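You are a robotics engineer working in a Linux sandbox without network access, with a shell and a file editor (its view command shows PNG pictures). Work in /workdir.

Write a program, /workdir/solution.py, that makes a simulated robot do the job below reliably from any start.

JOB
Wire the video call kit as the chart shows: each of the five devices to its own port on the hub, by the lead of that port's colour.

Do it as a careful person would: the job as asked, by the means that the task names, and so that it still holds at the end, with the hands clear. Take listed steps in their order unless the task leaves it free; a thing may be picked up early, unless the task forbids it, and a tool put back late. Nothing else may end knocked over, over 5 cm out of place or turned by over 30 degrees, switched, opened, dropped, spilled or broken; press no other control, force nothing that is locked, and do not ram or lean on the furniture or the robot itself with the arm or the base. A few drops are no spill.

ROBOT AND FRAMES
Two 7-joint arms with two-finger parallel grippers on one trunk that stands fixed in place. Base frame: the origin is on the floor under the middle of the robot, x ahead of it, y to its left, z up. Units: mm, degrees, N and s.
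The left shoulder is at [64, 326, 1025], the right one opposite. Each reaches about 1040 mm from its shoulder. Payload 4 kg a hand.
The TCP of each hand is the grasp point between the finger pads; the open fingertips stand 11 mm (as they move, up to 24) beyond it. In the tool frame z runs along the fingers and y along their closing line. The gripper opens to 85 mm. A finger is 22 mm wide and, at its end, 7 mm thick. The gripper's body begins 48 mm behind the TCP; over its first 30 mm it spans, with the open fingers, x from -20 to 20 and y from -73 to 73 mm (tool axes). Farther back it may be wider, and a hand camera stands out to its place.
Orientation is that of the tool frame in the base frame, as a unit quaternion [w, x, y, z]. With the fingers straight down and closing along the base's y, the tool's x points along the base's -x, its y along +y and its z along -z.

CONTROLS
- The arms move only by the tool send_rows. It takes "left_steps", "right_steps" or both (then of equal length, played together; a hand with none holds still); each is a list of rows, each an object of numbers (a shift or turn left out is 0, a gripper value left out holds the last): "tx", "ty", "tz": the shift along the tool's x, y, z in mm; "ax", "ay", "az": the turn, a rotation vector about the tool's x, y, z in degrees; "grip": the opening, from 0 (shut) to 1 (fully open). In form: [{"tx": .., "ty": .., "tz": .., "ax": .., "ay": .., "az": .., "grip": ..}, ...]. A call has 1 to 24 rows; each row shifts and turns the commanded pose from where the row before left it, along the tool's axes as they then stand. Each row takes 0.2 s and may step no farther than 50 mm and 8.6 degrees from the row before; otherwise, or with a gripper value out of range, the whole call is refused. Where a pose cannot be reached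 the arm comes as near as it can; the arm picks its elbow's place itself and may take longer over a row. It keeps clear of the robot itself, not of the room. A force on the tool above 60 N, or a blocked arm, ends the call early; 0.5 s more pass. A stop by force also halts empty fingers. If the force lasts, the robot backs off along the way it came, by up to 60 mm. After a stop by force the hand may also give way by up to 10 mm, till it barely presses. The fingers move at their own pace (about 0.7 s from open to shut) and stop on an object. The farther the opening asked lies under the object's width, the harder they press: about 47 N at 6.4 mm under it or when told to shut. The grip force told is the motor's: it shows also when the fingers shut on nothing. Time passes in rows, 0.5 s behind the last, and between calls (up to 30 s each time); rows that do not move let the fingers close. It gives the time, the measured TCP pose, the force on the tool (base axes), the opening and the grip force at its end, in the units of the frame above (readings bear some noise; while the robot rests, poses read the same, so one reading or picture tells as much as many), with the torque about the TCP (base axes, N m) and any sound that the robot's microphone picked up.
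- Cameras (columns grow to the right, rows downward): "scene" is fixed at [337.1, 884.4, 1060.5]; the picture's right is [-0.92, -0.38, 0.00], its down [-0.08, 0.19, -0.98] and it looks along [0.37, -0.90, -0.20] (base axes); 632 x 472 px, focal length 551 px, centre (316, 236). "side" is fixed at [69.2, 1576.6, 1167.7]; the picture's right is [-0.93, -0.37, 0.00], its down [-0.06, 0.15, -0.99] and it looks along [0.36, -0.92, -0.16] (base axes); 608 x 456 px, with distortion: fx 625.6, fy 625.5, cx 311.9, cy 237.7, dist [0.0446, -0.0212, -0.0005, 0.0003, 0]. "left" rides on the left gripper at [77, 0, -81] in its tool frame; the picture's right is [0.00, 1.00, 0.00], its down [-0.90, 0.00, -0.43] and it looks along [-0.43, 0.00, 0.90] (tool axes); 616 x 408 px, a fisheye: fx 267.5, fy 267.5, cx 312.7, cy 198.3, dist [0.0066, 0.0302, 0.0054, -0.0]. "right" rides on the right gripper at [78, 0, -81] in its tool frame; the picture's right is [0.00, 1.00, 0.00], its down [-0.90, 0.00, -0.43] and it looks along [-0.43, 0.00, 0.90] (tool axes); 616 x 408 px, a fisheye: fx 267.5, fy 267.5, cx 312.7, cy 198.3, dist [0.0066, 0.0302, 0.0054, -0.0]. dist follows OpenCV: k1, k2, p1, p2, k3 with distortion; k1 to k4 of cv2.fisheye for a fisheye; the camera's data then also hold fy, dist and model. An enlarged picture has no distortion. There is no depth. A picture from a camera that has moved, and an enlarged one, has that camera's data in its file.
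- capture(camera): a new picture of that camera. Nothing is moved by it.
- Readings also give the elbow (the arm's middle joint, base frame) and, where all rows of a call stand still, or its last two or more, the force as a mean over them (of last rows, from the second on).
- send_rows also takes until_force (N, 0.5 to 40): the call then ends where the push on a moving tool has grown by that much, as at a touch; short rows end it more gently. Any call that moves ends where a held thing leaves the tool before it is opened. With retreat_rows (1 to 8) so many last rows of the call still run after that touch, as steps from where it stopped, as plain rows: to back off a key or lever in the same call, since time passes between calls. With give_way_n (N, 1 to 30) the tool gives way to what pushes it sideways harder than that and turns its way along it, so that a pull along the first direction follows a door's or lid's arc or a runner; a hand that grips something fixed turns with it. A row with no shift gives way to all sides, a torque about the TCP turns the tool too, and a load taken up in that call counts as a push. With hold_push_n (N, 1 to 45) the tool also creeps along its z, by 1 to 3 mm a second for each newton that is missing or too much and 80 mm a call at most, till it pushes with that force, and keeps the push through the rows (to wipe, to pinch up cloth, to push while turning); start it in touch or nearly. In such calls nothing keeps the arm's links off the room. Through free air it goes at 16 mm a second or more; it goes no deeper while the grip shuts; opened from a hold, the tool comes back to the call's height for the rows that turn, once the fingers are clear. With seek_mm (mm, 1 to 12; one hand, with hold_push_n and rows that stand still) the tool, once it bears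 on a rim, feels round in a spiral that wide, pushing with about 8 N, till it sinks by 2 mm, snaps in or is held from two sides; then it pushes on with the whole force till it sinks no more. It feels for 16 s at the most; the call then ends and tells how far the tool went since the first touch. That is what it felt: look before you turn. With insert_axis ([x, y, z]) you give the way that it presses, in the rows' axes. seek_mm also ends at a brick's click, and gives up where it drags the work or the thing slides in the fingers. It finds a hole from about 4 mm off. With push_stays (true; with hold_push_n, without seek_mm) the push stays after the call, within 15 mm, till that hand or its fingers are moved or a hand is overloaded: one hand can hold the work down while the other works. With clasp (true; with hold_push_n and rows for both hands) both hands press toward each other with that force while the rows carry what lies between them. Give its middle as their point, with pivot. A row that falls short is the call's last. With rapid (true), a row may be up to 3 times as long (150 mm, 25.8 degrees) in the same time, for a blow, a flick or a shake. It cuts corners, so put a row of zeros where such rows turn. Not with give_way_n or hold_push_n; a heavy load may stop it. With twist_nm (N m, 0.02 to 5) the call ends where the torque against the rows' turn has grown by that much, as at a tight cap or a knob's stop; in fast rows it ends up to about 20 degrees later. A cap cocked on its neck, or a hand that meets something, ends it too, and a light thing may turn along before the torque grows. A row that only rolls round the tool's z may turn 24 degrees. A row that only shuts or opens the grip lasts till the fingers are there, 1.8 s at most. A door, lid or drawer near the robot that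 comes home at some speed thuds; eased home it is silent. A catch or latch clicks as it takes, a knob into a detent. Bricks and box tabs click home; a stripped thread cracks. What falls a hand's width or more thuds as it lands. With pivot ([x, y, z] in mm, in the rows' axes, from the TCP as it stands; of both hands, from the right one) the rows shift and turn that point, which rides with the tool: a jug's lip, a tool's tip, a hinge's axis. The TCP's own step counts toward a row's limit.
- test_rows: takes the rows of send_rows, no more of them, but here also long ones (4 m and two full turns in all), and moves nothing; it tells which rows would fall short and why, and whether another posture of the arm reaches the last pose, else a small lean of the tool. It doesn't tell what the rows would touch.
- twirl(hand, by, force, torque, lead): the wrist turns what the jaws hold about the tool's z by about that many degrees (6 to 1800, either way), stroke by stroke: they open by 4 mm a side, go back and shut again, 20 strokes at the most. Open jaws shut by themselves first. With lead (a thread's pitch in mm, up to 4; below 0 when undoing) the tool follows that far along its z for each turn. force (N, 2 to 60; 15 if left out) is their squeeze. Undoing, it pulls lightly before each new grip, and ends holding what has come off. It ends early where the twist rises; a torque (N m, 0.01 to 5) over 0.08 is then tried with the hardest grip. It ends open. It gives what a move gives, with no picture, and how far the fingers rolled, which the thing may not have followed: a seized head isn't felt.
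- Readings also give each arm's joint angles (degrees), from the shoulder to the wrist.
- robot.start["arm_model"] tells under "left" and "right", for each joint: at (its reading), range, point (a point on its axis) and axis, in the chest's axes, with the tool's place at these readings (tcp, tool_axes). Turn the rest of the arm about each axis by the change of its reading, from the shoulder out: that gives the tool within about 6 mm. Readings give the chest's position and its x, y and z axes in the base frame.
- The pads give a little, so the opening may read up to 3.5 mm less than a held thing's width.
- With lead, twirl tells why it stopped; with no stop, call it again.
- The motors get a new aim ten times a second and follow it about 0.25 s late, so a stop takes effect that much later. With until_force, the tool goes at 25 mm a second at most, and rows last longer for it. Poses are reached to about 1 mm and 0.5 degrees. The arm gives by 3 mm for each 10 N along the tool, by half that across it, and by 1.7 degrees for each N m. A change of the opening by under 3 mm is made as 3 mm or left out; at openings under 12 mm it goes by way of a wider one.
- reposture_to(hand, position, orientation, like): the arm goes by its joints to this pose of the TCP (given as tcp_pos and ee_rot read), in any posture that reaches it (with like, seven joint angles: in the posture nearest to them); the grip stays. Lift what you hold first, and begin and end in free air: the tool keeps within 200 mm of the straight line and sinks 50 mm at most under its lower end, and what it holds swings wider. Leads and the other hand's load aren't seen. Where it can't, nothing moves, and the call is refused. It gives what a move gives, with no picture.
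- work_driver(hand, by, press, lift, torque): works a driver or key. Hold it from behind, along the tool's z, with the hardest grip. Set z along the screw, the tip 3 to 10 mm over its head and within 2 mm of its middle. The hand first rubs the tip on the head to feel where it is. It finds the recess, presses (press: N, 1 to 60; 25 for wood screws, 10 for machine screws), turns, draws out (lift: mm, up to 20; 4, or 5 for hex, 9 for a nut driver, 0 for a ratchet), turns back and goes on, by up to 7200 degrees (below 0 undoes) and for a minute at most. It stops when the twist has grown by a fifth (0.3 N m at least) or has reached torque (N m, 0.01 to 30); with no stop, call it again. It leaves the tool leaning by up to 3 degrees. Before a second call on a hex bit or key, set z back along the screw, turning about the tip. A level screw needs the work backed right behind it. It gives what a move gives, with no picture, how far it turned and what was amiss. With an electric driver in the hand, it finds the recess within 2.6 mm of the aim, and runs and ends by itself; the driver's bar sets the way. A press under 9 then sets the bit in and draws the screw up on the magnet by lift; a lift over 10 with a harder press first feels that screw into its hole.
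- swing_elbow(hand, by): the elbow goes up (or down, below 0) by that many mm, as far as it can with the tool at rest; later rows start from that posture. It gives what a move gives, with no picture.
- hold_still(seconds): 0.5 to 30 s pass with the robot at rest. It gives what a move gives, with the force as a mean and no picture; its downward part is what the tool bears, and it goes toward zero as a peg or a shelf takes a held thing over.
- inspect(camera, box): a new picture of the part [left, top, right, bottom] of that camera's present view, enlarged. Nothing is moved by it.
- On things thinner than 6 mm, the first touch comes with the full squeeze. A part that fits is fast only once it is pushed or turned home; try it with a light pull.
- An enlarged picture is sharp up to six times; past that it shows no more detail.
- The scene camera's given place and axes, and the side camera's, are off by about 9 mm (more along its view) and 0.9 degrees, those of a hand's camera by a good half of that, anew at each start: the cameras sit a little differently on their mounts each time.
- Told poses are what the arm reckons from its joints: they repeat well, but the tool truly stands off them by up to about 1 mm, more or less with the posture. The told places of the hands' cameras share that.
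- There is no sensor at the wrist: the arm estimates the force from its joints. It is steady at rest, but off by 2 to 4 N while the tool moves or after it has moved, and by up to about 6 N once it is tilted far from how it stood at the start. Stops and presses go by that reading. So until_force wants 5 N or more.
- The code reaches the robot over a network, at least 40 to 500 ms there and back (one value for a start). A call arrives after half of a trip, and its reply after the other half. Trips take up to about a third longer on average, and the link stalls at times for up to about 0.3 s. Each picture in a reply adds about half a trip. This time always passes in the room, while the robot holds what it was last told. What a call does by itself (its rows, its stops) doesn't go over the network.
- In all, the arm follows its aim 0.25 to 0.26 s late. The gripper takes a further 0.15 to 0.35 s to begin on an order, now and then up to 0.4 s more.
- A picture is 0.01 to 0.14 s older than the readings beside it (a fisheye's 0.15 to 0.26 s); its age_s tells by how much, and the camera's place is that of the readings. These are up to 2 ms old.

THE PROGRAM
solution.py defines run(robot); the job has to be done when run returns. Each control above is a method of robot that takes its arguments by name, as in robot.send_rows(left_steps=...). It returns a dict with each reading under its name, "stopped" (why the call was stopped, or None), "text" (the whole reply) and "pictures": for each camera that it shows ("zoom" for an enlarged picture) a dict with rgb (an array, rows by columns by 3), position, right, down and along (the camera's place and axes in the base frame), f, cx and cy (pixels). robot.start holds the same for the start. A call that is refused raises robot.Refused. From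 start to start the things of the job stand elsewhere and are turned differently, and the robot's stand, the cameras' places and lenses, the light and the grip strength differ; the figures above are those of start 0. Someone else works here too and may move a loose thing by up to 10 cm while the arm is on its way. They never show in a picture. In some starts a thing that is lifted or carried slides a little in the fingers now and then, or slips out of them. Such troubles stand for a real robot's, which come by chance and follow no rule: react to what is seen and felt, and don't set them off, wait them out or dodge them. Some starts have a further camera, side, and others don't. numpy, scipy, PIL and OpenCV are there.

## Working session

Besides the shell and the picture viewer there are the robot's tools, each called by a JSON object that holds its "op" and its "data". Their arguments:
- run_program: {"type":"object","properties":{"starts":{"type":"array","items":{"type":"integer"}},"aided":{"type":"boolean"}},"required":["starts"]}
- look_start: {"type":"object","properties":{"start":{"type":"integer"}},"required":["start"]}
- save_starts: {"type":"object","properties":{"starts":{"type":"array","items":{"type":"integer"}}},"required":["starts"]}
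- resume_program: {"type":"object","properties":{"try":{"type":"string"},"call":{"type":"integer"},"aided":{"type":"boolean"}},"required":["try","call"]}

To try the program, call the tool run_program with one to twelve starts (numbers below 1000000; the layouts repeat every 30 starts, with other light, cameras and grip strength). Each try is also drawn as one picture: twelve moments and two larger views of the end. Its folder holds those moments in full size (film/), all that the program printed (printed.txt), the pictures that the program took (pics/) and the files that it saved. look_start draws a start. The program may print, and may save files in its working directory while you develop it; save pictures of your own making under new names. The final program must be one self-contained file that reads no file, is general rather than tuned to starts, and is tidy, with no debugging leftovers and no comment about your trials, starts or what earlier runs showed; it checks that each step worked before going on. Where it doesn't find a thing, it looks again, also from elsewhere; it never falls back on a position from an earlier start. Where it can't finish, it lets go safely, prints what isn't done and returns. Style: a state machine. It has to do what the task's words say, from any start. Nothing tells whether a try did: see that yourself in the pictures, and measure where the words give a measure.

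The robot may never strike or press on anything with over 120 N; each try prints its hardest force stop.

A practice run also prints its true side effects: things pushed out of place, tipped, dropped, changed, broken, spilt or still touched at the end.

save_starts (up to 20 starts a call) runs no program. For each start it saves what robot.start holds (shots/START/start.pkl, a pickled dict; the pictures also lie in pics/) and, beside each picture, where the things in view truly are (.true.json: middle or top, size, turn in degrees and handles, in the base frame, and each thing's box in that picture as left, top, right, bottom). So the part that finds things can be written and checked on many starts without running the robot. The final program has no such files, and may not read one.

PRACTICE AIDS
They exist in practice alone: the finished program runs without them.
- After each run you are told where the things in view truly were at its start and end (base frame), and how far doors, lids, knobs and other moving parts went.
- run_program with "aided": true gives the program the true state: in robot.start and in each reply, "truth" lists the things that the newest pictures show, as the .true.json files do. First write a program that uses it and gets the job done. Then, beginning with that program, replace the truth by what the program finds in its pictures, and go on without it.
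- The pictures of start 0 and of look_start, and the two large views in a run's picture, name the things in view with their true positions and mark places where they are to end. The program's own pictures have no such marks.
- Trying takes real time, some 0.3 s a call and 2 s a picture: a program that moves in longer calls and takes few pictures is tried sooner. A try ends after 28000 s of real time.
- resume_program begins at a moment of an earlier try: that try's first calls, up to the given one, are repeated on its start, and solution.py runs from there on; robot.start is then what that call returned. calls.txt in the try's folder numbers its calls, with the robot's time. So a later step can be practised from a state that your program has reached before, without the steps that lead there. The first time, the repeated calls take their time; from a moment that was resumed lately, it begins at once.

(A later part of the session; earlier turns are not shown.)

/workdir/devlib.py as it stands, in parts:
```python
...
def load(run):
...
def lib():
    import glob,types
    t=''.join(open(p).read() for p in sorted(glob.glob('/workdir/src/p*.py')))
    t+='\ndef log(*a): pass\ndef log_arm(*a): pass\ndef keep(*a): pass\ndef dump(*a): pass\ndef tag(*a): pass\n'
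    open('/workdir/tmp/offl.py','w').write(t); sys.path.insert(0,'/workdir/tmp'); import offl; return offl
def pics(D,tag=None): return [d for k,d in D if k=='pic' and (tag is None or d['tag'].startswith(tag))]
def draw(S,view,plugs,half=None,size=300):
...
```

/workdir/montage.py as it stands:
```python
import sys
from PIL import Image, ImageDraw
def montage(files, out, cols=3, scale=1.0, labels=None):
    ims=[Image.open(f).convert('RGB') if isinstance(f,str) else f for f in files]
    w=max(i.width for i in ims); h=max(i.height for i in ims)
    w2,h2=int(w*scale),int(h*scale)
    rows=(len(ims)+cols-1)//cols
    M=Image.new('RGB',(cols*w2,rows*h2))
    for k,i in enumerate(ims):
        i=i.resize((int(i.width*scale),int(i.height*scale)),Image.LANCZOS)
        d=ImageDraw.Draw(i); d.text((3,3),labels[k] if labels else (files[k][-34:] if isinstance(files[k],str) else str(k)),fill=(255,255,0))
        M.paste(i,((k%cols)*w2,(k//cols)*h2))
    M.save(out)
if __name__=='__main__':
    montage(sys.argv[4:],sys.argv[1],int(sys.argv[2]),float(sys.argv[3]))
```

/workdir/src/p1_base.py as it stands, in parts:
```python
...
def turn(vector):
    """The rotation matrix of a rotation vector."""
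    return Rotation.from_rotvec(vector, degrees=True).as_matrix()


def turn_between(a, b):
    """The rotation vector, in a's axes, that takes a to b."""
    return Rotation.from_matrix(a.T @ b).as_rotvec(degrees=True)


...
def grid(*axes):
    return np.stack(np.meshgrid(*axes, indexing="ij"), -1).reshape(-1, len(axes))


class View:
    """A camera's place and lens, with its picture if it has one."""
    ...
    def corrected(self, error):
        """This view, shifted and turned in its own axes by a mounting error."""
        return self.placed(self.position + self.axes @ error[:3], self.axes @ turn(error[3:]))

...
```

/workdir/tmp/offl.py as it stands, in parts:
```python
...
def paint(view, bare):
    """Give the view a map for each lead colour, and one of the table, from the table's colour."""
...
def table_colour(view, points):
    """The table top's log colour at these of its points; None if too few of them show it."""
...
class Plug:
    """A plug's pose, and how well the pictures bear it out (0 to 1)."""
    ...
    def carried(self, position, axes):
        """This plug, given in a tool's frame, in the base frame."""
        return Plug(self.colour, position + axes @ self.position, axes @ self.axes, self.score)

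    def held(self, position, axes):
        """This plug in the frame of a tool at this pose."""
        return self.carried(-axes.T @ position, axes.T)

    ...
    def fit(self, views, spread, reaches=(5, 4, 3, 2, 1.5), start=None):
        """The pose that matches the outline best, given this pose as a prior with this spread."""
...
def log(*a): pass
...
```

{"op": "run_program", "data": {"starts": [65,96,220,251], "aided": true}}

```text
start 65: the program ran to its end; ended at 1832 s after 726 calls; force stops 0; side effects: none; picture: runs/015_start65/film.png
truly, at the start (base frame, mm): blue lead middle [620.0, 220.0, 742.0]; blue plug middle [603.0, 357.0, 745.0], turned -2.0 degrees; blue plug middle [647.0, 355.0, 745.0], turned -2.0 degrees; yellow lead middle [556.0, -243.0, 743.0]; yellow plug middle [544.0, -136.0, 747.0], turned -6.0 degrees; yellow plug middle [588.0, -141.0, 747.0], turned -6.0 degrees; green lead middle [616.0, -24.0, 743.0]; green plug middle [575.0, 89.0, 747.0], turned 9.0 degrees; green plug middle [619.0, 96.0, 747.0], turned 9.0 degrees; red lead middle [577.0, 390.0, 743.0]; red plug middle [607.0, 510.0, 746.0], turned -21.0 degrees; red plug middle [648.0, 494.0, 746.0], turned -21.0 degrees; white lead middle [630.0, -193.0, 743.0]; white plug middle [620.0, -34.0, 747.0], turned -4.0 degrees; white plug middle [663.0, -36.0, 746.0], turned -4.0 degrees
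truly, at the end (base frame, mm): blue lead middle [581.0, 302.0, 759.0]; blue plug middle [690.0, 450.0, 782.0], turned -90.0 degrees; blue plug middle [690.0, 154.0, 782.0], turned -90.0 degrees; yellow lead middle [558.0, 312.0, 755.0]; yellow plug middle [692.0, 318.0, 782.0], turned -90.0 degrees; yellow plug middle [583.0, 200.0, 747.0], turned -137.0 degrees; green lead middle [610.0, -8.0, 772.0]; green plug middle [691.0, 109.0, 782.0], turned -90.0 degrees; green plug middle [691.0, -90.0, 782.0], turned -90.0 degrees; red lead middle [585.0, -92.0, 762.0]; red plug middle [692.0, 22.0, 782.0], turned -90.0 degrees; red plug middle [692.0, -208.0, 782.0], turned -90.0 degrees; white lead middle [569.0, -143.0, 753.0]; white plug middle [689.0, -335.0, 782.0], turned -90.0 degrees; white plug middle [680.0, 71.0, 746.0], turned 124.0 degrees
Not done: 1 of the yellow lead's plugs are not in their ports.
Not done: 1 of the white lead's plugs are not in their ports.

start 96: the program ran to its end; ended at 1382 s after 632 calls; force stops 0; side effects: none; picture: runs/015_start96/film.png
truly, at the start (base frame, mm): blue lead middle [630.0, 174.0, 743.0]; blue plug middle [613.0, 292.0, 745.0], turned -15.0 degrees; blue plug middle [655.0, 281.0, 745.0], turned -15.0 degrees; yellow lead middle [597.0, -197.0, 743.0]; yellow plug middle [544.0, -104.0, 747.0], turned 18.0 degrees; yellow plug middle [586.0, -91.0, 747.0], turned 18.0 degrees; green lead middle [548.0, -21.0, 743.0]; green plug middle [523.0, 69.0, 747.0], turned -12.0 degrees; green plug middle [566.0, 59.0, 747.0], turned -12.0 degrees; red lead middle [590.0, 340.0, 743.0]; red plug middle [626.0, 458.0, 746.0], turned -24.0 degrees; red plug middle [666.0, 440.0, 746.0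], turned -24.0 degrees; white lead middle [637.0, -75.0, 743.0]; white plug middle [641.0, 88.0, 746.0], turned -22.0 degrees; white plug middle [682.0, 72.0, 746.0], turned -22.0 degrees
truly, at the end (base frame, mm): blue lead middle [589.0, 296.0, 754.0]; blue plug middle [690.0, 450.0, 782.0], turned -90.0 degrees; blue plug middle [687.0, 156.0, 782.0], turned -96.0 degrees; yellow lead middle [561.0, 288.0, 753.0]; yellow plug middle [692.0, 318.0, 782.0], turned -90.0 degrees; yellow plug middle [583.0, 158.0, 747.0], turned -152.0 degrees; green lead middle [603.0, -5.0, 760.0]; green plug middle [691.0, 109.0, 782.0], turned -90.0 degrees; green plug middle [691.0, -90.0, 782.0], turned -90.0 degrees; red lead middle [593.0, -97.0, 766.0]; red plug middle [692.0, -208.0, 782.0], turned -90.0 degrees; red plug middle [691.0, 21.0, 782.0], turned -89.0 degrees; white lead middle [575.0, -138.0, 755.0]; white plug middle [689.0, 65.0, 782.0], turned -88.0 degrees; white plug middle [689.0, -335.0, 782.0], turned -92.0 degrees
Not done: 1 of the yellow lead's plugs are not in their ports.

start 220: the program ran to its end; ended at 3087 s after 1061 calls; force stops 0; side effects: none; picture: runs/015_start220/film.png
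truly, at the start (base frame, mm): blue lead middle [641.0, 278.0, 742.0]; blue plug middle [633.0, 415.0, 745.0], turned -6.0 degrees; blue plug middle [677.0, 410.0, 745.0], turned -6.0 degrees; yellow lead middle [529.0, -207.0, 743.0]; yellow plug middle [508.0, -102.0, 747.0], turned -1.0 degrees; yellow plug middle [552.0, -103.0, 747.0], turned -1.0 degrees; green lead middle [604.0, 61.0, 743.0]; green plug middle [549.0, 167.0, 747.0], turned 17.0 degrees; green plug middle [591.0, 180.0, 747.0], turned 17.0 degrees; red lead middle [612.0, 403.0, 743.0]; red plug middle [594.0, 503.0, 746.0], turned 32.0 degrees; red plug middle [632.0, 526.0, 746.0], turned 32.0 degrees; white lead middle [652.0, -35.0, 743.0]; white plug middle [641.0, 119.0, 746.0], turned 7.0 degrees; white plug middle [685.0, 124.0, 746.0], turned 7.0 degrees
truly, at the end (base frame, mm): blue lead middle [570.0, 412.0, 769.0]; blue plug middle [690.0, 500.0, 782.0], turned 90.0 degrees; blue plug middle [559.0, 256.0, 750.0], turned 176.0 degrees; yellow lead middle [592.0, 308.0, 762.0]; yellow plug middle [692.0, 368.0, 782.0], turned -90.0 degrees; yellow plug middle [692.0, 248.0, 782.0], turned -90.0 degrees; green lead middle [624.0, 39.0, 776.0]; green plug middle [691.0, 159.0, 782.0], turned -88.0 degrees; green plug middle [691.0, -40.0, 782.0], turned 89.0 degrees; red lead middle [593.0, -31.0, 764.0]; red plug middle [692.0, 72.0, 782.0], turned -90.0 degrees; red plug middle [692.0, -158.0, 782.0], turned -90.0 degrees; white lead middle [523.0, 113.0, 751.0]; white plug middle [689.0, 116.0, 782.0], turned 90.0 degrees; white plug middle [567.0, -44.0, 750.0], turned 30.0 degrees
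Not done: 1 of the blue lead's plugs are not in their ports.
Not done: 1 of the white lead's plugs are not in their ports.

start 251: the program ran to its end; ended at 4178 s after 1719 calls; force stops 0; side effects: none; picture: runs/015_start251/film.png
truly, at the start (base frame, mm): blue lead middle [626.0, 162.0, 742.0]; blue plug middle [621.0, 302.0, 745.0], turned -24.0 degrees; blue plug middle [662.0, 285.0, 745.0], turned -24.0 degrees; yellow lead middle [531.0, -218.0, 743.0]; yellow plug middle [508.0, -113.0, 747.0], turned 0.0 degrees; yellow plug middle [552.0, -113.0, 747.0], turned 0.0 degrees; green lead middle [591.0, 13.0, 743.0]; green plug middle [552.0, 124.0, 747.0], turned 15.0 degrees; green plug middle [595.0, 135.0, 747.0], turned 15.0 degrees; red lead middle [597.0, 368.0, 743.0]; red plug middle [572.0, 475.0, 746.0], turned 25.0 degrees; red plug middle [611.0, 494.0, 746.0], turned 25.0 degrees; white lead middle [645.0, -127.0, 742.0]; white plug middle [627.0, 32.0, 746.0], turned -2.0 degrees; white plug middle [671.0, 31.0, 746.0], turned -2.0 degrees
truly, at the end (base frame, mm): blue lead middle [621.0, 155.0, 742.0]; blue plug middle [623.0, 302.0, 745.0], turned -23.0 degrees; blue plug middle [663.0, 271.0, 745.0], turned -20.0 degrees; yellow lead middle [565.0, 208.0, 754.0]; yellow plug middle [600.0, 321.0, 747.0], turned -42.0 degrees; yellow plug middle [692.0, 198.0, 782.0], turned -90.0 degrees; green lead middle [587.0, -5.0, 763.0]; green plug middle [691.0, -89.0, 782.0], turned -92.0 degrees; green plug middle [680.0, 100.0, 749.0], turned 0.0 degrees; red lead middle [599.0, 368.0, 743.0]; red plug middle [572.0, 476.0, 746.0], turned 26.0 degrees; red plug middle [612.0, 492.0, 746.0], turned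 29.0 degrees; white lead middle [645.0, -127.0, 742.0]; white plug middle [626.0, 32.0, 746.0], turned 0.0 degrees; white plug middle [671.0, 31.0, 746.0], turned -2.0 degrees
Not done: 2 of the red lead's plugs are not in their ports.
Not done: 2 of the blue lead's plugs are not in their ports.
Not done: 1 of the yellow lead's plugs are not in their ports.
Not done: 2 of the white lead's plugs are not in their ports.
```

```bash
cd /workdir && cat > lg <<'EOF'
#!/bin/bash
# compact log: lg run [from-time] [to-time]
awk -v a=${2:-0} -v b=${3:-999999} '$1>=a && $1<=b' runs/$1/log.txt | grep -vE '^ *[0-9]+ +(\.|pic|== (CHOOSE|AIM|INSERT|RELEASE|GRASP|LOOK|CARRY)|plug|wide)' | awk '{k=$2; if(k=="plan"&&last=="plan")next; last=k; print}' | sed 's/np.float64//g; s/  */ /g' | cut -c1-${W:-170}
EOF
chmod +x lg; ./lg 015_start65 | head -120
```

```text
 0 == FIND_KIT
 45 kit 14 [1.42, -1.02, 6.24, 0.41, 0.16, 0.09, -1.39, 1.09, -6.59, -0.21, 0.06, 0.36, -0.04, 708.09, 781.68] rms 0.19 [('w', (-334.6)), ('r', (-207.7)), ('g', (-89.4)),
 45 == CALIBRATE
 96 kit 55 [0.54, -1.06, 2.87, 0.55, 0.22, 0.08, -1.7, -1.82, -9.9, -0.51, 0.04, 0.36, -0.04, 704.83, 782.65] rms 0.17 [('w', (-335.1)), ('r', (-208.1)), ('g', (-90.1)), 
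 96 pad r -0.91 0.42
 96 pad r 0.77 0.48
 96 pad l -0.39 0.02
 96 pad l -0.20 -0.18
 96 kit 55 [0.4, -1.28, 2.31, 0.52, 0.21, 0.07, -2.72, -1.61, -10.42, -0.49, 0.13, 0.36, -0.03, 704.61, 782.87] rms 0.20 [('w', (-335.4)), ('r', (-208.4)), ('g', (-90.5))
 96 == SURVEY
 127 plan right True green [619.2 94. 748.6] -> [704.6 -90.5 782.9] landing None grip 0.0 cost 9.1
 135 close [620.8 93.3 747.9] yaw 98.8 pitch -0.6 [1. 1.]
 135 grip 28 [-9.7 0. 22.3] cost 4.0
 140 touch False short -1.5
 144 held green [0.35, -1.28, -0.12, -0.0, 0.21, -0.0] score 0.97 w 16.1
 175 held green [1.11, 0.88, -0.01, 0.02, -0.47, -0.02] score 1.00 w 16.1
 175 hole green [0.0, -0.27, -0.11]
 187 TOUCH green 0 depth 6.4 off [-0.1 -0.4] [ 5.1 -0.1 -0.8]
 193 PUSH green depth-nose 0.8 snap [-32.8 -7.7 9.2]
 198 SEAT green [2.89, 0.0, 0.03] score 0.45
 198 == SURVEY
 224 plan left False green [578. 83.3 747.8] -> [704.7 109.5 782.9] landing None grip 0.0 cost -20.0
 237 close [578.1 83.5 747.6] yaw 100.7 pitch -0.9 [1. 1.]
 237 grip 28 [-9.7 0. 22.3] cost 4.3
 240 touch False short -1.7
 244 held green [-0.15, 0.62, -0.17, -0.01, 0.53, 0.05] score 0.97 w 16.1
 277 held green [-0.06, -0.51, -0.26, 0.01, 0.78, 0.04] score 1.00 w 16.1
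 277 hole green [0.0, 0.22, -0.26]
 285 TOUCH green 0 depth 5.9 off [-0.5 -0.3] [ 2. 0.2 -2.1]
 291 PUSH green depth-nose -0.3 snap [-4.9 3.6 1.5]
 297 SEAT green [0.39, -0.21, -0.0] score 0.55
 297 == SURVEY
 330 plan left False blue [646.4 354.8 748. ] -> [704.7 153.7 782.9] landing None grip 6.0 cost 17.1
 344 close [646.3 355.1 746.7] yaw 87.0 pitch -1.9 [1. 1.]
 344 grip 29 [-9.7 0. 26.6] cost 7.0
 348 touch False short -1.7
 352 held blue [0.22, 0.69, -0.08, 0.02, 0.36, 0.08] score 0.94 w 17.7
 359 == SURVEY
 394 plan left False blue [641. 350.9 747. ] -> [704.7 153.7 782.9] landing None grip 3.0 cost 17.6
 406 close [640.5 351. 746.5] yaw 91.0 pitch -1.6 [1. 1.]
 406 grip 29 [-9.7 0. 26.6] cost 7.0
 411 touch False short -1.7
 415 held blue [0.7, 0.41, -0.04, 0.02, 0.36, 0.09] score 0.96 w 17.7
 451 held blue [-0.0, 0.13, 0.07, 0.01, -0.72, 0.07] score 0.91 w 17.7
 451 hole blue [0.0, 0.02, -0.22]
 462 TOUCH blue 0 depth 2.3 off [-0.6 0.4] [-1. 1.7 0.6]
 469 held blue [0.06, -0.26, 0.08, 0.01, -0.37, 0.08] score 0.91 w 17.7
 469 hole blue [0.0, 0.03, -0.13]
 479 TOUCH blue 1 depth 3.0 off [-0.4 1.4] [-2.3 0.9 1. ]
 485 PUSH blue depth-nose 1.7 snap [-5.8 3.3 1.8]
 490 SEAT blue [-0.05, -0.08, 0.0] score 0.59
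 490 == SURVEY
 525 plan left False blue [592.7 237.3 746.6] -> [704.8 449.9 782.9] landing None grip 0.0 cost -20.0
 536 close [593.1 237.6 745.4] yaw 52.1 pitch -0.9 [1. 1.]
 536 grip 29 [-8.4 0. 30. ] cost 8.5
 539 touch False short -1.9
 543 held blue [-0.58, 0.59, -0.08, -0.01, 0.57, 0.03] score 0.97 w 16.9
 584 held blue [0.33, -0.34, 0.24, 0.0, -2.2, -0.0] score 0.82 w 16.9
 584 hole blue [0.0, -0.35, -0.26]
 594 TOUCH blue 0 depth 3.3 off [0.1 0.3] [-0.9 2.7 -0.4]
 600 PUSH blue depth-nose -0.7 snap [-6.4 1.8 2. ]
 606 SEAT blue [-1.04, -0.03, -0.0] score 0.55
 606 == SURVEY
 641 plan left False yellow [ 544. -139.2 750.5] -> [704.8 317.8 782.9] landing [579.7 207.9 741.1] grip 1.8 cost 12.0
 654 close [ 543.9 -137.7 747.4] yaw 84.8 pitch 1.5 [1. 1.]
 654 grip 28 [-9.9 -0. 22.5] cost 12.1
 659 touch False short -2.0
 662 held yellow [1.41, 0.4, -0.09, 0.0, -0.01, 0.02] score 1.00 w 16.1
 734 held yellow [-0.91, -0.25, -0.16, -0.0, -0.57, -0.01] score 1.00 w 16.1
 734 hole yellow [0.0, -0.17, -0.41]
 746 TOUCH yellow 0 depth 4.0 off [-0.2 -0.9] [-1.3 2.4 0.4]
 754 PUSH yellow depth-nose 0.8 snap [-30.8 4. 9.9]
 761 SEAT yellow [3.03, -0.05, 0.03] score 0.60
 761 == SURVEY
 804 plan left False yellow [581.1 202.1 747.3] -> [704.7 197.7 782.9] landing None grip 35.2 cost 15.2
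 814 close [579.1 202.9 749.5] yaw -44.9 pitch -2.4 [1. 0.9]
 814 barred 147.4
 814 plan left False red [606.2 507.6 748. ] -> [704.6 21.5 782.9] landing [ 559.5 -188.4 741.1] grip 0.0 cost 25.3
 825 close [605.9 506.9 748.5] yaw 69.8 pitch 2.4 [1. 1.]
 825 grip 24 [-1.9 0. 21.2] cost 0.0
 829 touch True short -1.2
 833 held red [-0.03, 0.38, 0.01, 0.0, -0.43, 0.07] score 0.95 w 12.0
 944 held red [-1.07, -0.03, -0.06, 0.0, -0.65, -0.04] score 0.98 w 12.0
 944 hole red [0.0, 0.27, -0.73]
 956 TOUCH red 0 depth 0.9 off [0. 0.5] [-0.4 1. -0.5]
 964 held red [0.31, -0.1, -0.03, 0.0, -0.68, -0.02] score 0.98 w 12.0
 964 hole red [0.0, 0.38, -0.55]
 978 TOUCH red 1 depth 8.6 off [-0. 1.2] [-1.6 2.8 -2.2]
 986 PUSH red depth-nose -0.0 snap [-27.5 4.6 4.7]
 992 SEAT red [-0.54, 0.43, -0.0] score 0.77
 992 == SURVEY
 1032 plan right True red [ 563.2 -185.8 747. ] -> [ 704.5 -208.4 782.9] landing None grip 0.0 cost -20.0
 1040 close [ 563.3 -185. 747.1] yaw -56.4 pitch 3.5 [1. 1.]
 1040 grip 24 [-1.9 0. 21.3] cost 0.0
 1044 touch False short -1.2
 1048 held red [-0.43, -0.01, -0.01, -0.0, -0.39, 0.01] score 0.97 w 12.0
 1075 held red [0.16, -0.34, -0.04, -0.0, -0.49, -0.02] score 0.97 w 11.7
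 1075 hole red [0.0, -0.19, 0.02]
 1084 TOUCH red 0 depth 1.5 off [-0. 1.2] [-1.6 -2.6 1.4]
 1090 held red [0.21, 0.1, -0.07, -0.0, -0.27, -0.0] score 0.98 w 11.7
 1090 hole red [0.0, -0.19, -0.04]
 1101 TOUCH red 1 depth 4.7 off [0.1 1.7] [ 0.2 -2.7 -0.2]
 1108 PUSH red depth-nose 0.5 snap [-2.8 -3.2 2.1]
 1113 SEAT red [-0.37, -0.28, 0.0] score 0.79
 1113 == SURVEY
 1142 plan left False yellow [581.4 201.7 747.6] -> [704.7 197.7 782.9] landing None grip 18.0 cost -2.0
 1155 close [580. 202.2 749.2] yaw -46.8 pitch -1.5 [1. 1.]
 1156 barred 115.0
 1156 plan right True white [619.7 -11.3 749.1] -> [ 704.4 -335.4 782.9] landing [579.7 74.6 741.1] grip 15.9 cost 26.1
 1166 close [621.4 -12. 748.1] yaw 81.4 pitch -4.5 [0.9 1. ]
 1166 grip 26 [-1.9 -0. 23.8] cost 29.2
 1177 touch True short 2.1
 1188 held white [2.68, -0.81, -0.06, -0.03, -0.17, -0.05] score 0.63 w 21.3
 1308 held white [-0.27, -0.12, -0.2, -0.04, 0.36, 0.02] score 0.82 w 21.3
 1308 hole white [0.0, -0.31, -0.25]
 1317 TOUCH white 0 depth 3.3 off [-0.4 -0.1] [-0.3 -2.7 0.6]
 1322 PUSH white depth-nose -5.2 [-35. 1.3 17. ]
 1330 held white [0.14, 0.05, -0.07, -0.03, -1.01, 0.01] score 0.85 w 21.3
 1330 hole white [0.0, -0.42, -0.25]
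 1338 TOUCH white 1 depth 1.3 off [-0.1 2.9] [ 1.1 -2.7 0.6]
```

```bash
cd /workdir && ./lg 015_start65 1338 | grep -v held | head -32; echo; for r in 96 220 251; do echo $r; grep -E "TOUCH|PUSH|SEAT" runs/015_start$r/log.txt | sed 's/  */ /g' | awk '/TOUCH/{printf "%s%s%s d%s ", ($4==0?"\n"$1" "$3" ":""), "#",$4,$6} /PUSH/{printf "P%s%s ",$5,($6=="snap"?"!":"")} /SEAT/{printf "SEAT %s %s",$4,$8}' | cut -c1-170 | head -16; echo; done; awk '$1>=352&&$1<=360' runs/015_start65/log.txt | cut -c1-260
```

```text
 1338 TOUCH white 1 depth 1.3 off [-0.1 2.9] [ 1.1 -2.7 0.6]
 1344 hole white [0.0, -0.29, -0.05]
 1353 TOUCH white 2 depth 3.8 off [-0.2 -1.4] [-1.2 -3.4 2.4]
 1359 PUSH white depth-nose 2.1 snap [-33.4 -2.4 14. ]
 1365 SEAT white [-0.34, -0.5, -0.01] score 0.72
 1365 == SURVEY
 1397 plan left False white [552.2 14.7 747.8] -> [704.6 65.6 782.9] landing None grip 9.9 cost -9.4
 1410 close [552.5 14.8 747.1] yaw 72.5 pitch -0.5 [0.9 0.9]
 1410 grip 26 [-1.9 0. 23.8] cost 18.9
 1417 touch False short -1.8
 1456 hole white [0.0, -0.01, -0.5]
 1465 TOUCH white 0 depth 0.7 off [0.4 0.7] [0.7 1.9 0.3]
 1472 hole white [0.0, -0.08, -0.3]
 1484 TOUCH white 1 depth 2.7 off [-0.4 0.5] [ 3.1 2.1 -0.3]
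 1491 hole white [0.0, 0.16, -0.5]
 1501 TOUCH white 2 depth 1.0 off [-0.3 0.2] [0.6 1.5 1.3]
 1509 hole white [0.0, 0.06, -0.4]
 1521 TOUCH white 3 depth 0.7 off [1.4 0.2] [0.5 3.9 0.1]
 1529 hole white [0.0, -0.04, -0.5]
 1541 TOUCH white 4 depth 2.1 off [-1.4 0. ] [-0.9 4. 0.6]
 1550 hole white [0.0, 0.06, -0.3]
 1560 TOUCH white 5 depth 0.9 off [-0.7 2.7] [ 0. 3.2 -1.3]
 1568 hole white [0.0, 0.06, -0.5]
 1579 TOUCH white 6 depth 1.0 off [-1.2 -0.9] [-2.3 3.1 2.9]
 1587 hole white [0.0, 0.26, -0.1]
 1599 TOUCH white 7 depth 1.6 off [0.9 0.9] [-1.4 2.9 -1.3]
 1607 hole white [0.0, -0.0, -0.6]
 1618 TOUCH white 8 depth 1.8 off [-1.4 -0.5] [0. 2.8 0.5]
 1621 == SET_DOWN
 1646 == SURVEY
 1679 plan left False white [585.2 67.6 747.3] -> [704.6 65.6 782.9] landing None grip 12.7 cost -7.3
 1691 close [584.1 66.9 747.9] yaw 40.1 pitch -0.6 [1. 1.]

96

243 white #0 d4.0 P1.4! SEAT [0.65, 0.65
333 white #0 d3.8 P1.0! SEAT [0.53, 0.56
429 green #0 d11.7 P4.4! SEAT [-0.17, 0.50
532 green #0 d9.9 P1.7! SEAT [1.14, 0.58
622 blue #0 d5.9 P2.9 SEAT [-2.17, 0.53
725 blue #0 d-1.5 #1 d-0.0 #2 d-1.3 #3 d-1.6 #4 d-1.8 #5 d1.0 #6 d-2.4 #7 d-1.7 #8 d-1.6 
957 blue #0 d0.8 #1 d0.7 #2 d-2.8 #3 d-2.1 #4 d0.9 #5 d0.0 #6 d-1.2 #7 d1.5 #8 d-1.9 
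1180 blue #0 d5.4 P3.7! SEAT [-1.34, 0.49
1319 yellow #0 d7.8 P0.2! SEAT [3.17, 0.57
1517 red #0 d7.1 P-5.1 #1 d9.5 P-1.2! SEAT [-3.71, 0.61
1633 red #0 d1.4 #1 d8.4 P2.1! SEAT [-0.17, 0.71

220

176 green #0 d7.2 P0.5! SEAT [2.47, 0.49
381 green #0 d4.5 P0.9! SEAT [0.75, 0.67
523 yellow #0 d4.1 P0.5! SEAT [2.21, 0.45
624 yellow #0 d3.8 P0.6! SEAT [-0.32, 0.54
804 red #0 d8.5 P1.1! SEAT [0.17, 0.75
909 red #0 d-3.1 #1 d7.0 P3.7! SEAT [-0.62, 0.54
1105 blue #0 d1.5 #1 d1.4 #2 d1.9 #3 d2.0 #4 d2.9 P16.5 SEAT [-6.59, 0.16
1315 blue #0 d2.4 #1 d2.3 #2 d-2.8 #3 d-0.6 #4 d0.9 #5 d-1.1 #6 d-1.2 #7 d2.0 #8 d-1.3 
1614 blue #0 d2.2 #1 d2.8 #2 d3.1 P1.4! SEAT [0.29, 0.67
2443 white #0 d1.5 #1 d1.4 #2 d1.2 #3 d3.4 P-0.9 SEAT [5.61, 0.28
2759 white #0 d8.3 P5.4! SEAT [0.69, 0.43

251

215 green #0 d1.7 #1 d6.9 P0.6! SEAT [2.39, 0.46
314 green #0 d4.5 P-7.0 #1 d8.1 P-4.0 #2 d10.3 P-1.7 #3 d10.8 P-0.8 SEAT [-3.24, 0.20
507 green #0 d11.1 P-0.4 SEAT [8.57, 0.25
608 green #0 d6.0 P-6.8 #1 d6.5 P-6.6 #2 d7.8 P-5.1 #3 d7.2 P-5.1 #4 d7.0 P-4.8 #5 d6.4 P-6.8 #6 d8.5 P-4.6 #7 d7.6 P-5.6 #8 d8.9 P-4.4 
923 green #0 d8.3 P-4.6 #1 d11.1 P-1.9 #2 d12.9 P0.2 SEAT [10.11, 0.22
1075 green #0 d11.3 P-1.7 #1 d13.5 P0.3 SEAT [9.09, 0.31
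1197 green #0 d12.7 P-0.3 SEAT [9.37, 0.24
1289 green #0 d4.7 P-7.9 #1 d5.7 P-6.8 #2 d6.0 P-7.1 #3 d6.5 P-6.6 #4 d5.2 P-6.9 #5 d5.4 P-7.8 #6 d7.4 P-5.6 #7 d6.6 P-6.5 #8 d9.0 P-2.6 
1582 green #0 d6.7 P-5.8 #1 d10.7 P-2.4 #2 d13.8 P2.1 SEAT [7.56, 0.21
1728 green #0 d11.3 P-1.8 #1 d11.0 P-0.9 SEAT [7.82, 0.20
1858 green #0 d13.6 P5.8 SEAT [7.99, 0.24
1956 green #0 d11.5 P-1.5 #1 d13.1 P-0.3 SEAT [8.84, 0.21
2073 green #0 d10.5 P-1.2 #1 d11.3 P0.1 SEAT [8.09, 0.20
2185 green #0 d6.2 P-7.1 #1 d7.0 P-6.4 #2 d6.0 P-6.8 #3 d6.7 P-6.7 #4 d6.5 P-6.7 #5 d7.3 P-6.0 #6 d7.0 P-5.3 #7 d6.6 P-6.8 #8 d6.8 P-6.4 
2480 green #0 d6.4 P-6.6 #1 d7.7 P-5.3 #2 d9.5 P-3.3 #3 d10.6 P-2.1 #4 d10.6 P-2.3 #5 d11.1 P-2.1 #6 d11.7 P-1.6 #7 d11.0 P-1.9 #8 d11.4 P-1.6 

  352 held blue [0.22, 0.69, -0.08, 0.02, 0.36, 0.08] score 0.94 w 17.7
  352 wide blue [1.61, 0.67, -1.03, 0.03, 0.82, 0.07] score 0.96 w 17.7
  352 == CARRY
  358   . rows 7 {'until_force': 16} l [634.8 322.3 829. ] err [0. 0. 0.] 0.0 F [0.7 2.  0.4] w 0.0 t 406.4 J [-20  60 -58  83  69  74  40] stopped in row 5 (left hand): the held thing left the tool; the commanded pose is now the measured one 
  359   . rows 1  l [634.7 322.2 829. ] err [-0.1 -0.1  0. ] 0.0 F [0.9 2.2 0.2] w 40.0 t 407.9 J [-20  60 -58  83  69  74  40]  
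  359 == SURVEY
  360   . rows 7  l [ 599.6  299.4 1040.2] err [-0.4 -0.1  0.2] 0.0 F [-1.6  0.9 -0.9] w 40.0 t 410.3 J [-19  43 -67  70  55  94  51]  
```

View /workdir/runs/015_start65/film.png

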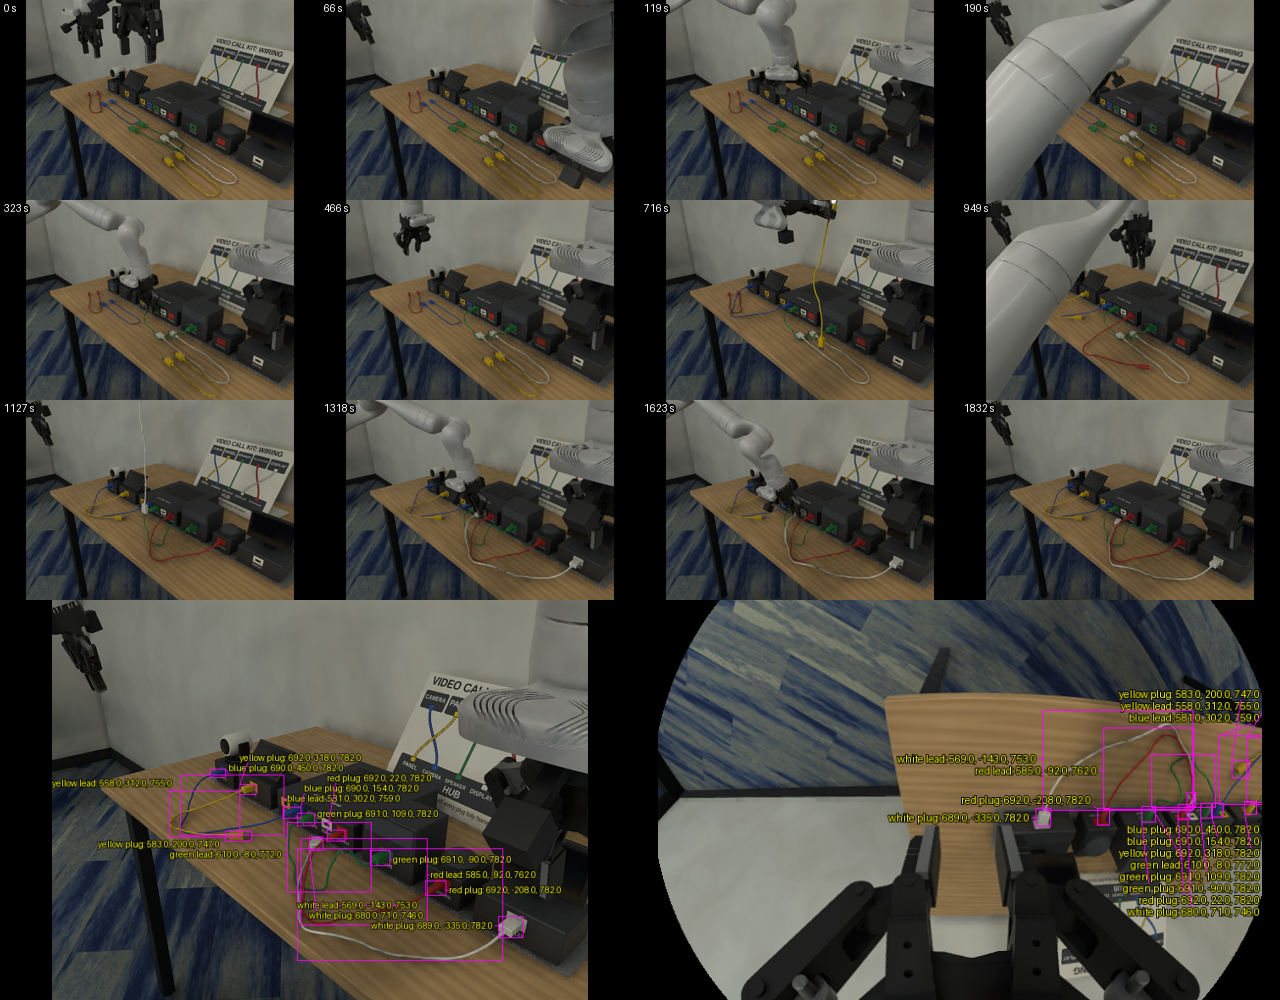

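```bash
cd /workdir && cat >> devlib.py <<'EOF'
def pictimes(run):
    out={}
    for l in open(f'/workdir/runs/{run}/log.txt'):
        w=l.split()
        if len(w)>2 and w[1]=='pic': out[int(w[2])]=int(w[0])
    return out
def pics_at(run,times,D=None):
    D=D or load(run); T=pictimes(run); P=[d for d in pics(D) if 'file' in d]
    return [min(P,key=lambda d:abs(T[d['n']]-t)) for t in times]
EOF
cat > show.py <<'EOF'
# show.py cols scale run:t1,t2 run:t..
from devlib import *
ims=[];lab=[]
for a in sys.argv[3:]:
    run,ts=a.split(':'); ts=[int(t) for t in ts.split(',')]
    for d,t in zip(pics_at(run,ts),ts):
        ims.append(Image.open(d['file']).convert('RGB').rotate(180)); lab.append('%s %d %s'%(run,t,d['tag']))
montage(ims,'/workdir/tmp/m.png',int(sys.argv[1]),float(sys.argv[2]),lab)
EOF
./py show.py 4 0.55 015_start65:1456,1509,1410,814 015_start96:715,745,945,622 015_start251:305,340,365,500; awk '$1>=715&&$1<=745' runs/015_start96/log.txt | cut -c1-250 | sed 's/  */ /g; s/; the commanded.*//; s/J \[[^]]*\]//'
```

```text
 715 . rows 21 {'until_force': 16} l [629.1 451.1 801.2] err [-0.9 1. -0.6] 0.3 F [1.2 2.6 1.1] w 16.8 t 637.1  
 715 == AIM
 716 . rows 1 l [628.8 450.8 800.7] err [-1.2 0.7 -1.1] 0.2 F [1.4 2. 1.1] w 16.8 t 637.9  
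 717 pic 94 AIM l
 717 held blue [1.57, 0.42, 0.27, -0.0, -1.83, -0.02] score 0.90 w 16.8
 717 wide blue [0.42, 0.4, 0.73, 0.01, -2.73, -0.03] score 0.92 w 16.8
 717 hole blue [0.0, -0.15, -0.56]
 717 == INSERT
 720 . rows 3 l [655.4 449.9 801.2] err [-0.7 0.4 -0.4] 0.3 F [2.2 1.8 0.3] w 16.8 t 639.3  
 721 . rows 1 l [656.3 449.3 801.3] err [-0.5 0.4 -0.7] 0.3 F [1.8 2.4 0.5] w 16.8 t 640.0  
 725 . rows 12 {'until_force': 9} l [659.7 449.5 802.2] err [0. 0. 0.] 0.0 F [1.8 1.9 2. ] w 16.8 t 642.1  stopped in row 7 (left hand): the force on the tool changed by as much as was asked
 725 TOUCH blue 0 depth -1.5 off [-0. 0.3] [1.8 1.9 2. ]
 727 . rows 2 l [655.6 449.7 801.3] err [ 0.4 0.2 -0.9] 0.1 F [3.5 2.2 1.8] w 16.8 t 643.0  
 727 == AIM
 729 . rows 3 l [629.7 449.7 801.5] err [ 0.6 -0. -0.7] 0.3 F [1.6 1.4 1.8] w 16.8 t 644.3  
 730 pic 95 AIM l
 730 held blue [-0.35, 0.03, 0.25, 0.0, -2.01, -0.02] score 0.90 w 16.8
 730 wide blue [-1.81, 0.01, 0.85, 0.0, -2.7, -0.02] score 0.91 w 16.8
 730 hole blue [0.0, -0.16, -0.83]
 730 == INSERT
 733 . rows 3 l [657.4 449.4 802.3] err [ 0.3 -0.1 -1.1] 0.5 F [2.5 0.4 0.3] w 16.8 t 645.8  
 735 . rows 1 l [656.9 449.5 803.6] err [ 0.2 0.1 -0.5] 0.5 F [3.2 0.4 0.6] w 16.8 t 646.5  
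 738 . rows 12 {'until_force': 9} l [662. 449.5 803.5] err [0. 0. 0.] 0.0 F [2.1 2.8 0.3] w 16.8 t 648.6  stopped in row 8 (left hand): the force on the tool changed by as much as was asked
 738 TOUCH blue 1 depth -0.0 off [0.2 1.9] [2.1 2.8 0.3]
 740 . rows 2 l [656.2 449.5 803.4] err [ 0.2 -0. -0.1] 0.0 F [2. 1.9 1.2] w 16.8 t 649.6  
 740 == AIM
 744 . rows 3 l [630.8 450.1 802.9] err [0.7 0.4 0.3] 0.4 F [2.2 1.4 0.9] w 16.8 t 651.6  
 745 pic 96 AIM l
 745 held blue [0.68, -0.13, 0.29, 0.01, -2.08, -0.02] score 0.82 w 16.8
 745 wide blue [-0.87, -0.13, 1.3, 0.01, -4.6, -0.02] score 0.90 w 16.8
 745 hole blue [0.0, -0.08, -0.55]
 745 == INSERT
```

View /workdir/tmp/m.png

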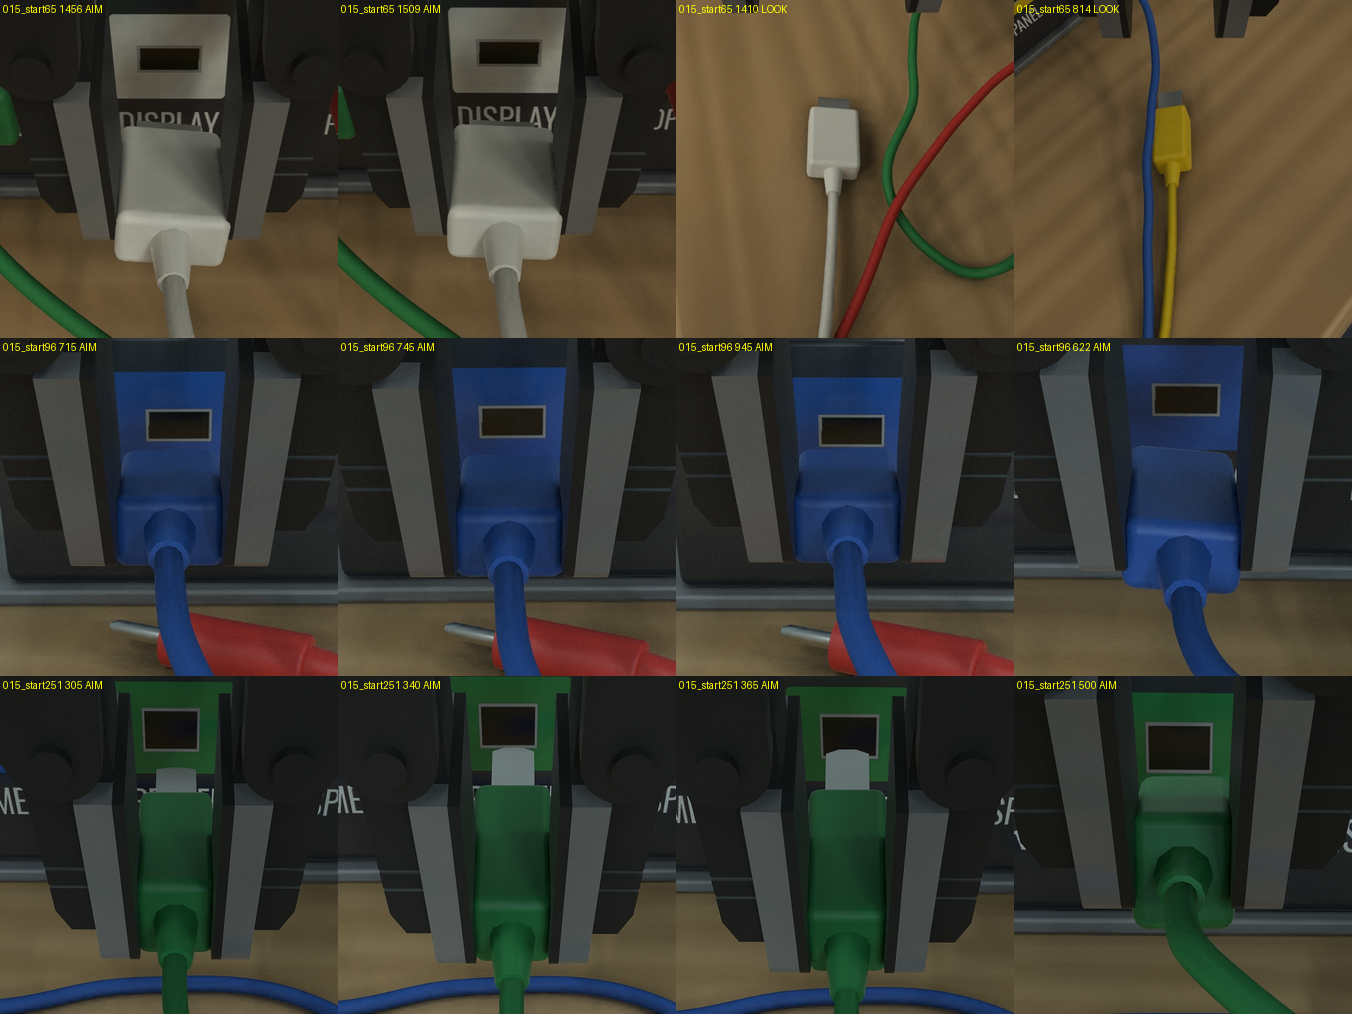

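```bash
cd /workdir && cat > tmp/held1.py <<'EOF'
from devlib import *
import glob
S=lib(); np.set_printoptions(precision=1,floatmode='fixed',sign=' ')
for run in sorted(glob.glob('runs/015*')):
    D=load(run[5:]); last=None; bare={}; T=pictimes(run[5:]); n=0; ref=None
    for k,d in D:
        if k=='pic':
            last=d
            if d['tag']=='SURVEY' and d['hand'] not in bare:
                v=S.View(d['pic']).corrected(d['error']); b=S.table_colour(v,S.grid(np.arange(490,690,7),np.arange(-500,700,7),[740]))
                if b is not None: bare[d['hand']]=b
        if k=='held' and T[last['n']]<(1700 if '251' not in run else 250):
            v=S.paint(S.View(last['pic']).corrected(last['error']),bare[last['hand']])
            e=S.Plug(d['colour'],d['position'],d['axes'])
            if last['tag']=='GRASP':
                lv=S.Plug(e.colour,np.array([*e.position[:2],740+e.shape.height/2]),S.turn(e.yaw*S.Z))
                ref=lv.held(*last['pose']); n=0
                R=last['pose'][1]; rel=lv.axes.T@R[:,2]
                print('\n%s %4d %-6s w%.1f tilt %2.0f lean %3.0f'%(run[13:],T[last['n']],e.colour,last['opening'],np.degrees(np.arctan2(rel[0],-rel[2])),np.degrees(np.arcsin(rel[1]))),end=' ')
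            elif n>0: continue
            else: n+=1
            e=ref.carried(*last['pose'])
            q=e.fit([v],(5,5,5,10,10,10),(3,2,1.5,1.5,1.5))
            print(np.r_[(q.position-e.position)@e.axes,S.turn_between(e.axes,q.axes)],'tip %4.1f %.2f'%((q.tip-e.tip)@e.axes[:,2],q.score),end=' | ')
EOF
./py tmp/held1.py
```

```text
t220  142 green  w16.0 tilt 15 lean   0 [ 1.1 -0.5 -0.8  0.5  0.4  1.0] tip -1.0 1.00 | [ 2.0 -0.1 -1.4  1.4 -0.4  0.7] tip -1.2 1.00 | 
t220  243 green  w16.0 tilt 25 lean  -0 [  3.5   0.4   0.1  -0.7 -10.0  -0.3] tip  5.0 0.67 | [-0.2 -0.4  1.8  2.1 -0.7  1.8] tip  2.1 0.59 | 
t220  346 green  w16.0 tilt 15 lean  -0 [ 3.4  0.3 -2.2 -0.8 -0.7  0.6] tip -1.8 0.98 | [-0.5  0.0  0.4  1.4  1.4  1.2] tip -0.2 0.92 | 
t220  443 yellow w16.0 tilt 15 lean  -0 [ 2.6 -0.8 -2.8  0.5 -4.4  0.7] tip -0.7 1.00 | [ 2.8 -0.2 -2.1 -0.0 -1.4  0.5] tip -1.4 1.00 | 
t220  589 yellow w16.0 tilt 25 lean   0 [ 3.1 -0.2 -1.8 -0.9 -1.4  0.0] tip -1.2 1.00 | [ 1.6 -0.2 -0.3  1.3  0.9  1.4] tip -0.7 0.99 | 
t220  679 red    w12.1 tilt 15 lean  -0 [ 0.0 -1.1 -0.7 -1.6 -4.9  0.2] tip  1.8 0.99 | [ 2.5 -0.3 -2.3 -0.8 -6.4  0.1] tip  0.9 0.97 | 
t220  875 red    w11.6 tilt 28 lean   0 [ 2.6 -0.9 -0.6  0.2 -4.0  0.1] tip  1.4 0.87 | [ 3.1 -0.3 -0.9 -1.6 -4.6  0.2] tip  1.4 0.93 | 
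t220  990 blue   w17.2 tilt 15 lean -14 [ 5.6 -1.5 -4.1 -2.0 -3.5  2.0] tip -2.7 0.97 | [ 5.0 -0.6 -3.8 -6.9 -3.3  1.4] tip -2.5 0.85 | 
t220 1221 blue   w17.2 tilt 25 lean   0 [ 0.0 -0.5 -0.2 -0.7  0.9  1.2] tip -0.5 0.99 | [-1.3 -0.5  0.7  1.3  0.6  0.8] tip  0.4 0.94 | 
t220 1507 blue   w16.8 tilt 15 lean  -0 [ 0.3 -0.8 -0.1  0.3  1.3  0.4] tip -0.6 0.99 | [-0.9  0.3  1.5  0.6 -3.6  1.1] tip  3.0 0.89 | 
t251  141 green  w15.9 tilt 15 lean   0 [ 2.7  0.6 -1.4  0.0  0.0  0.6] tip -1.4 0.97 | [ 0.7  0.1 -1.3  0.3 -2.3  0.2] tip -0.2 1.00 | 
t65  144 green  w16.1 tilt 15 lean  -0 [ 3.5 -1.3 -1.4  0.7 -2.4  0.1] tip -0.3 0.97 | [ 2.2 -0.3  0.4  1.3 -1.5  0.0] tip  1.1 1.00 | 
t65  243 green  w16.1 tilt 15 lean  -0 [ 2.8  0.6 -1.2  0.2 -0.8  0.6] tip -0.8 0.99 | [ 2.3  0.2 -1.1  1.0 -0.4  0.6] tip -0.9 1.00 | 
t65  351 blue   w17.7 tilt 15 lean  -7 [ 2.5  0.7 -0.9 -0.1  0.0  1.5] tip -0.9 0.97 | 
t65  415 blue   w17.7 tilt 15 lean  -7 [ 2.5  0.5 -0.4 -0.3  0.4  1.6] tip -0.6 0.99 | [ 2.1  0.7 -0.4  0.7 -2.3  2.0] tip  0.6 0.98 | 
t65  543 blue   w16.9 tilt 33 lean   0 [ 0.4  0.7  0.6 -0.3  0.6  0.7] tip  0.4 0.97 | [-0.1  0.2  1.6  0.4 -5.3 -0.1] tip  3.8 0.93 | 
t65  662 yellow w16.1 tilt  8 lean  -7 [ 3.3  0.2 -0.9 -5.6 -2.9  0.7] tip  0.5 1.00 | [ 2.8 -0.1 -1.5 -6.6 -5.7  0.4] tip  1.2 1.00 | 
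t65  833 red    w12.0 tilt 15 lean   0 [ 1.3  0.4 -0.4  1.1 -5.6  0.8] tip  2.4 0.99 | [ 2.1  0.3 -1.8  1.8 -6.7 -0.2] tip  1.6 1.00 | 
t65 1048 red    w12.0 tilt 15 lean  -0 [ 2.1  0.1 -1.5  0.1 -6.5 -0.0] tip  1.8 1.00 | [ 3.0 -0.3 -1.8 -1.3 -5.6 -0.4] tip  1.1 0.99 | 
t65 1188 white  w21.3 tilt 15 lean   7 [ 6.5 -0.5 -1.7  0.4 -3.4 -0.6] tip -0.3 0.74 | [ 6.1 -0.4 -2.4  3.4 -3.3 -0.5] tip -1.0 0.96 | 
t65 1425 white  w21.6 tilt 15 lean  -7 [ 3.0  0.5 -1.1  0.7 -4.5  1.2] tip  0.8 0.85 | [ 1.9  0.3 -0.8 -0.9 -3.2  1.2] tip  0.5 0.82 | 
t96  128 white  w20.8 tilt 15 lean  -0 [ 6.5  0.5 -2.8 -0.4 -4.2  0.0] tip -1.0 0.75 | [ 7.4 -0.3 -3.0  1.4 -7.4  0.4] tip  0.1 0.94 | 
t96  302 white  w21.2 tilt 15 lean  -0 [ 1.0  0.2 -1.8  1.9 -2.2  0.9] tip -0.8 0.83 | [-0.2 -0.3 -1.2  2.1 -4.0  0.2] tip  0.5 0.81 | 
t96  389 green  w16.0 tilt 25 lean   0 [ 3.2 -0.5 -2.0 -0.1 -1.5 -0.4] tip -1.2 1.00 | [ 2.4 -0.1 -1.1  0.1 -0.6 -0.5] tip -0.8 0.94 | 
t96  488 green  w16.0 tilt 15 lean  -0 [ 0.8 -0.0  0.1  1.2 -0.1 -0.1] tip  0.2 1.00 | [ 0.4 -0.6  1.0  1.4  0.3 -0.4] tip  0.9 0.93 | 
t96  586 blue   w17.6 tilt 27 lean  -6 [-2.1  0.6 -0.6 -1.6  0.7  1.4] tip -0.9 0.96 | [-1.6  1.0 -0.9 -2.4  1.8  1.1] tip -1.6 0.79 | 
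t96  683 blue   w16.8 tilt 33 lean   0 [ 0.3 -0.4 -0.4 -1.1  0.3 -1.2] tip -0.5 0.93 | [-0.8  0.2  0.9  0.3 -2.5 -0.4] tip  1.9 0.92 | 
t96  921 blue   w17.2 tilt 33 lean  -0 [-0.5  0.3 -0.1  0.2  1.3  1.3] tip -0.7 0.91 | [-1.1 -0.2  0.8  0.2  0.8 -1.2] tip  0.5 0.92 | 
t96 1146 blue   w16.8 tilt 31 lean  -0 [ 0.1 -0.1 -0.7  0.2  0.8 -0.2] tip -1.0 0.91 | [-1.2 -0.1  0.2 -0.1 -2.0 -1.0] tip  1.1 0.90 | 
t96 1236 yellow w16.0 tilt  8 lean  -7 [ 4.0 -0.7 -1.3 -6.9 -2.7 -0.2] tip  0.1 0.94 | [ 4.6  0.0 -1.7 -6.5 -2.2  0.0] tip -0.6 1.00 | 
t96 1395 red    w11.5 tilt 33 lean  -6 [ 1.7  0.1 -0.4 -0.3  1.7  0.8] tip -1.3 0.79 | [ 3.5 -0.3 -0.8 -1.1 -6.7  0.0] tip  2.6 0.80 | 
t96 1597 red    w12.0 tilt 14 lean -13 [ 3.0 -0.7  2.5 -2.2  0.0 -0.2] tip  2.5 0.89 | [ 3.6 -0.9  1.5 -1.9 -2.1  0.2] tip  2.5 1.00 | 
```

```bash
cd /workdir && cat > tmp/held2.py <<'EOF'
from devlib import *
import glob
S=lib(); ims=[]
want={('220',679),('220',443),('220',1507),('96',128)}
for run in ('220','96'):
    D=load('015_start'+run); T=pictimes('015_start'+run); bare={}
    for k,d in D:
        if k=='pic':
            last=d
            if d['tag']=='SURVEY' and d['hand'] not in bare:
                v=S.View(d['pic']).corrected(d['error']); bare[d['hand']]=S.table_colour(v,S.grid(np.arange(490,690,7),np.arange(-500,700,7),[740]))
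        if k=='held' and (run,T[last['n']]) in want:
            v=S.paint(S.View(last['pic']).corrected(last['error']),bare[last['hand']])
            e=S.Plug(d['colour'],d['position'],d['axes']); q=e.fit([v],(5,5,0.02,.1,.02,3))
            v.rgb=(255*(v.rgb/160).clip(0,1)**0.7).astype(np.uint8)
            ims.append(draw(S,v,[q],19,640).rotate(180))
montage(ims,'tmp/m.png',2,1.0)
EOF
./py tmp/held2.py
```

```text
(no output)
```

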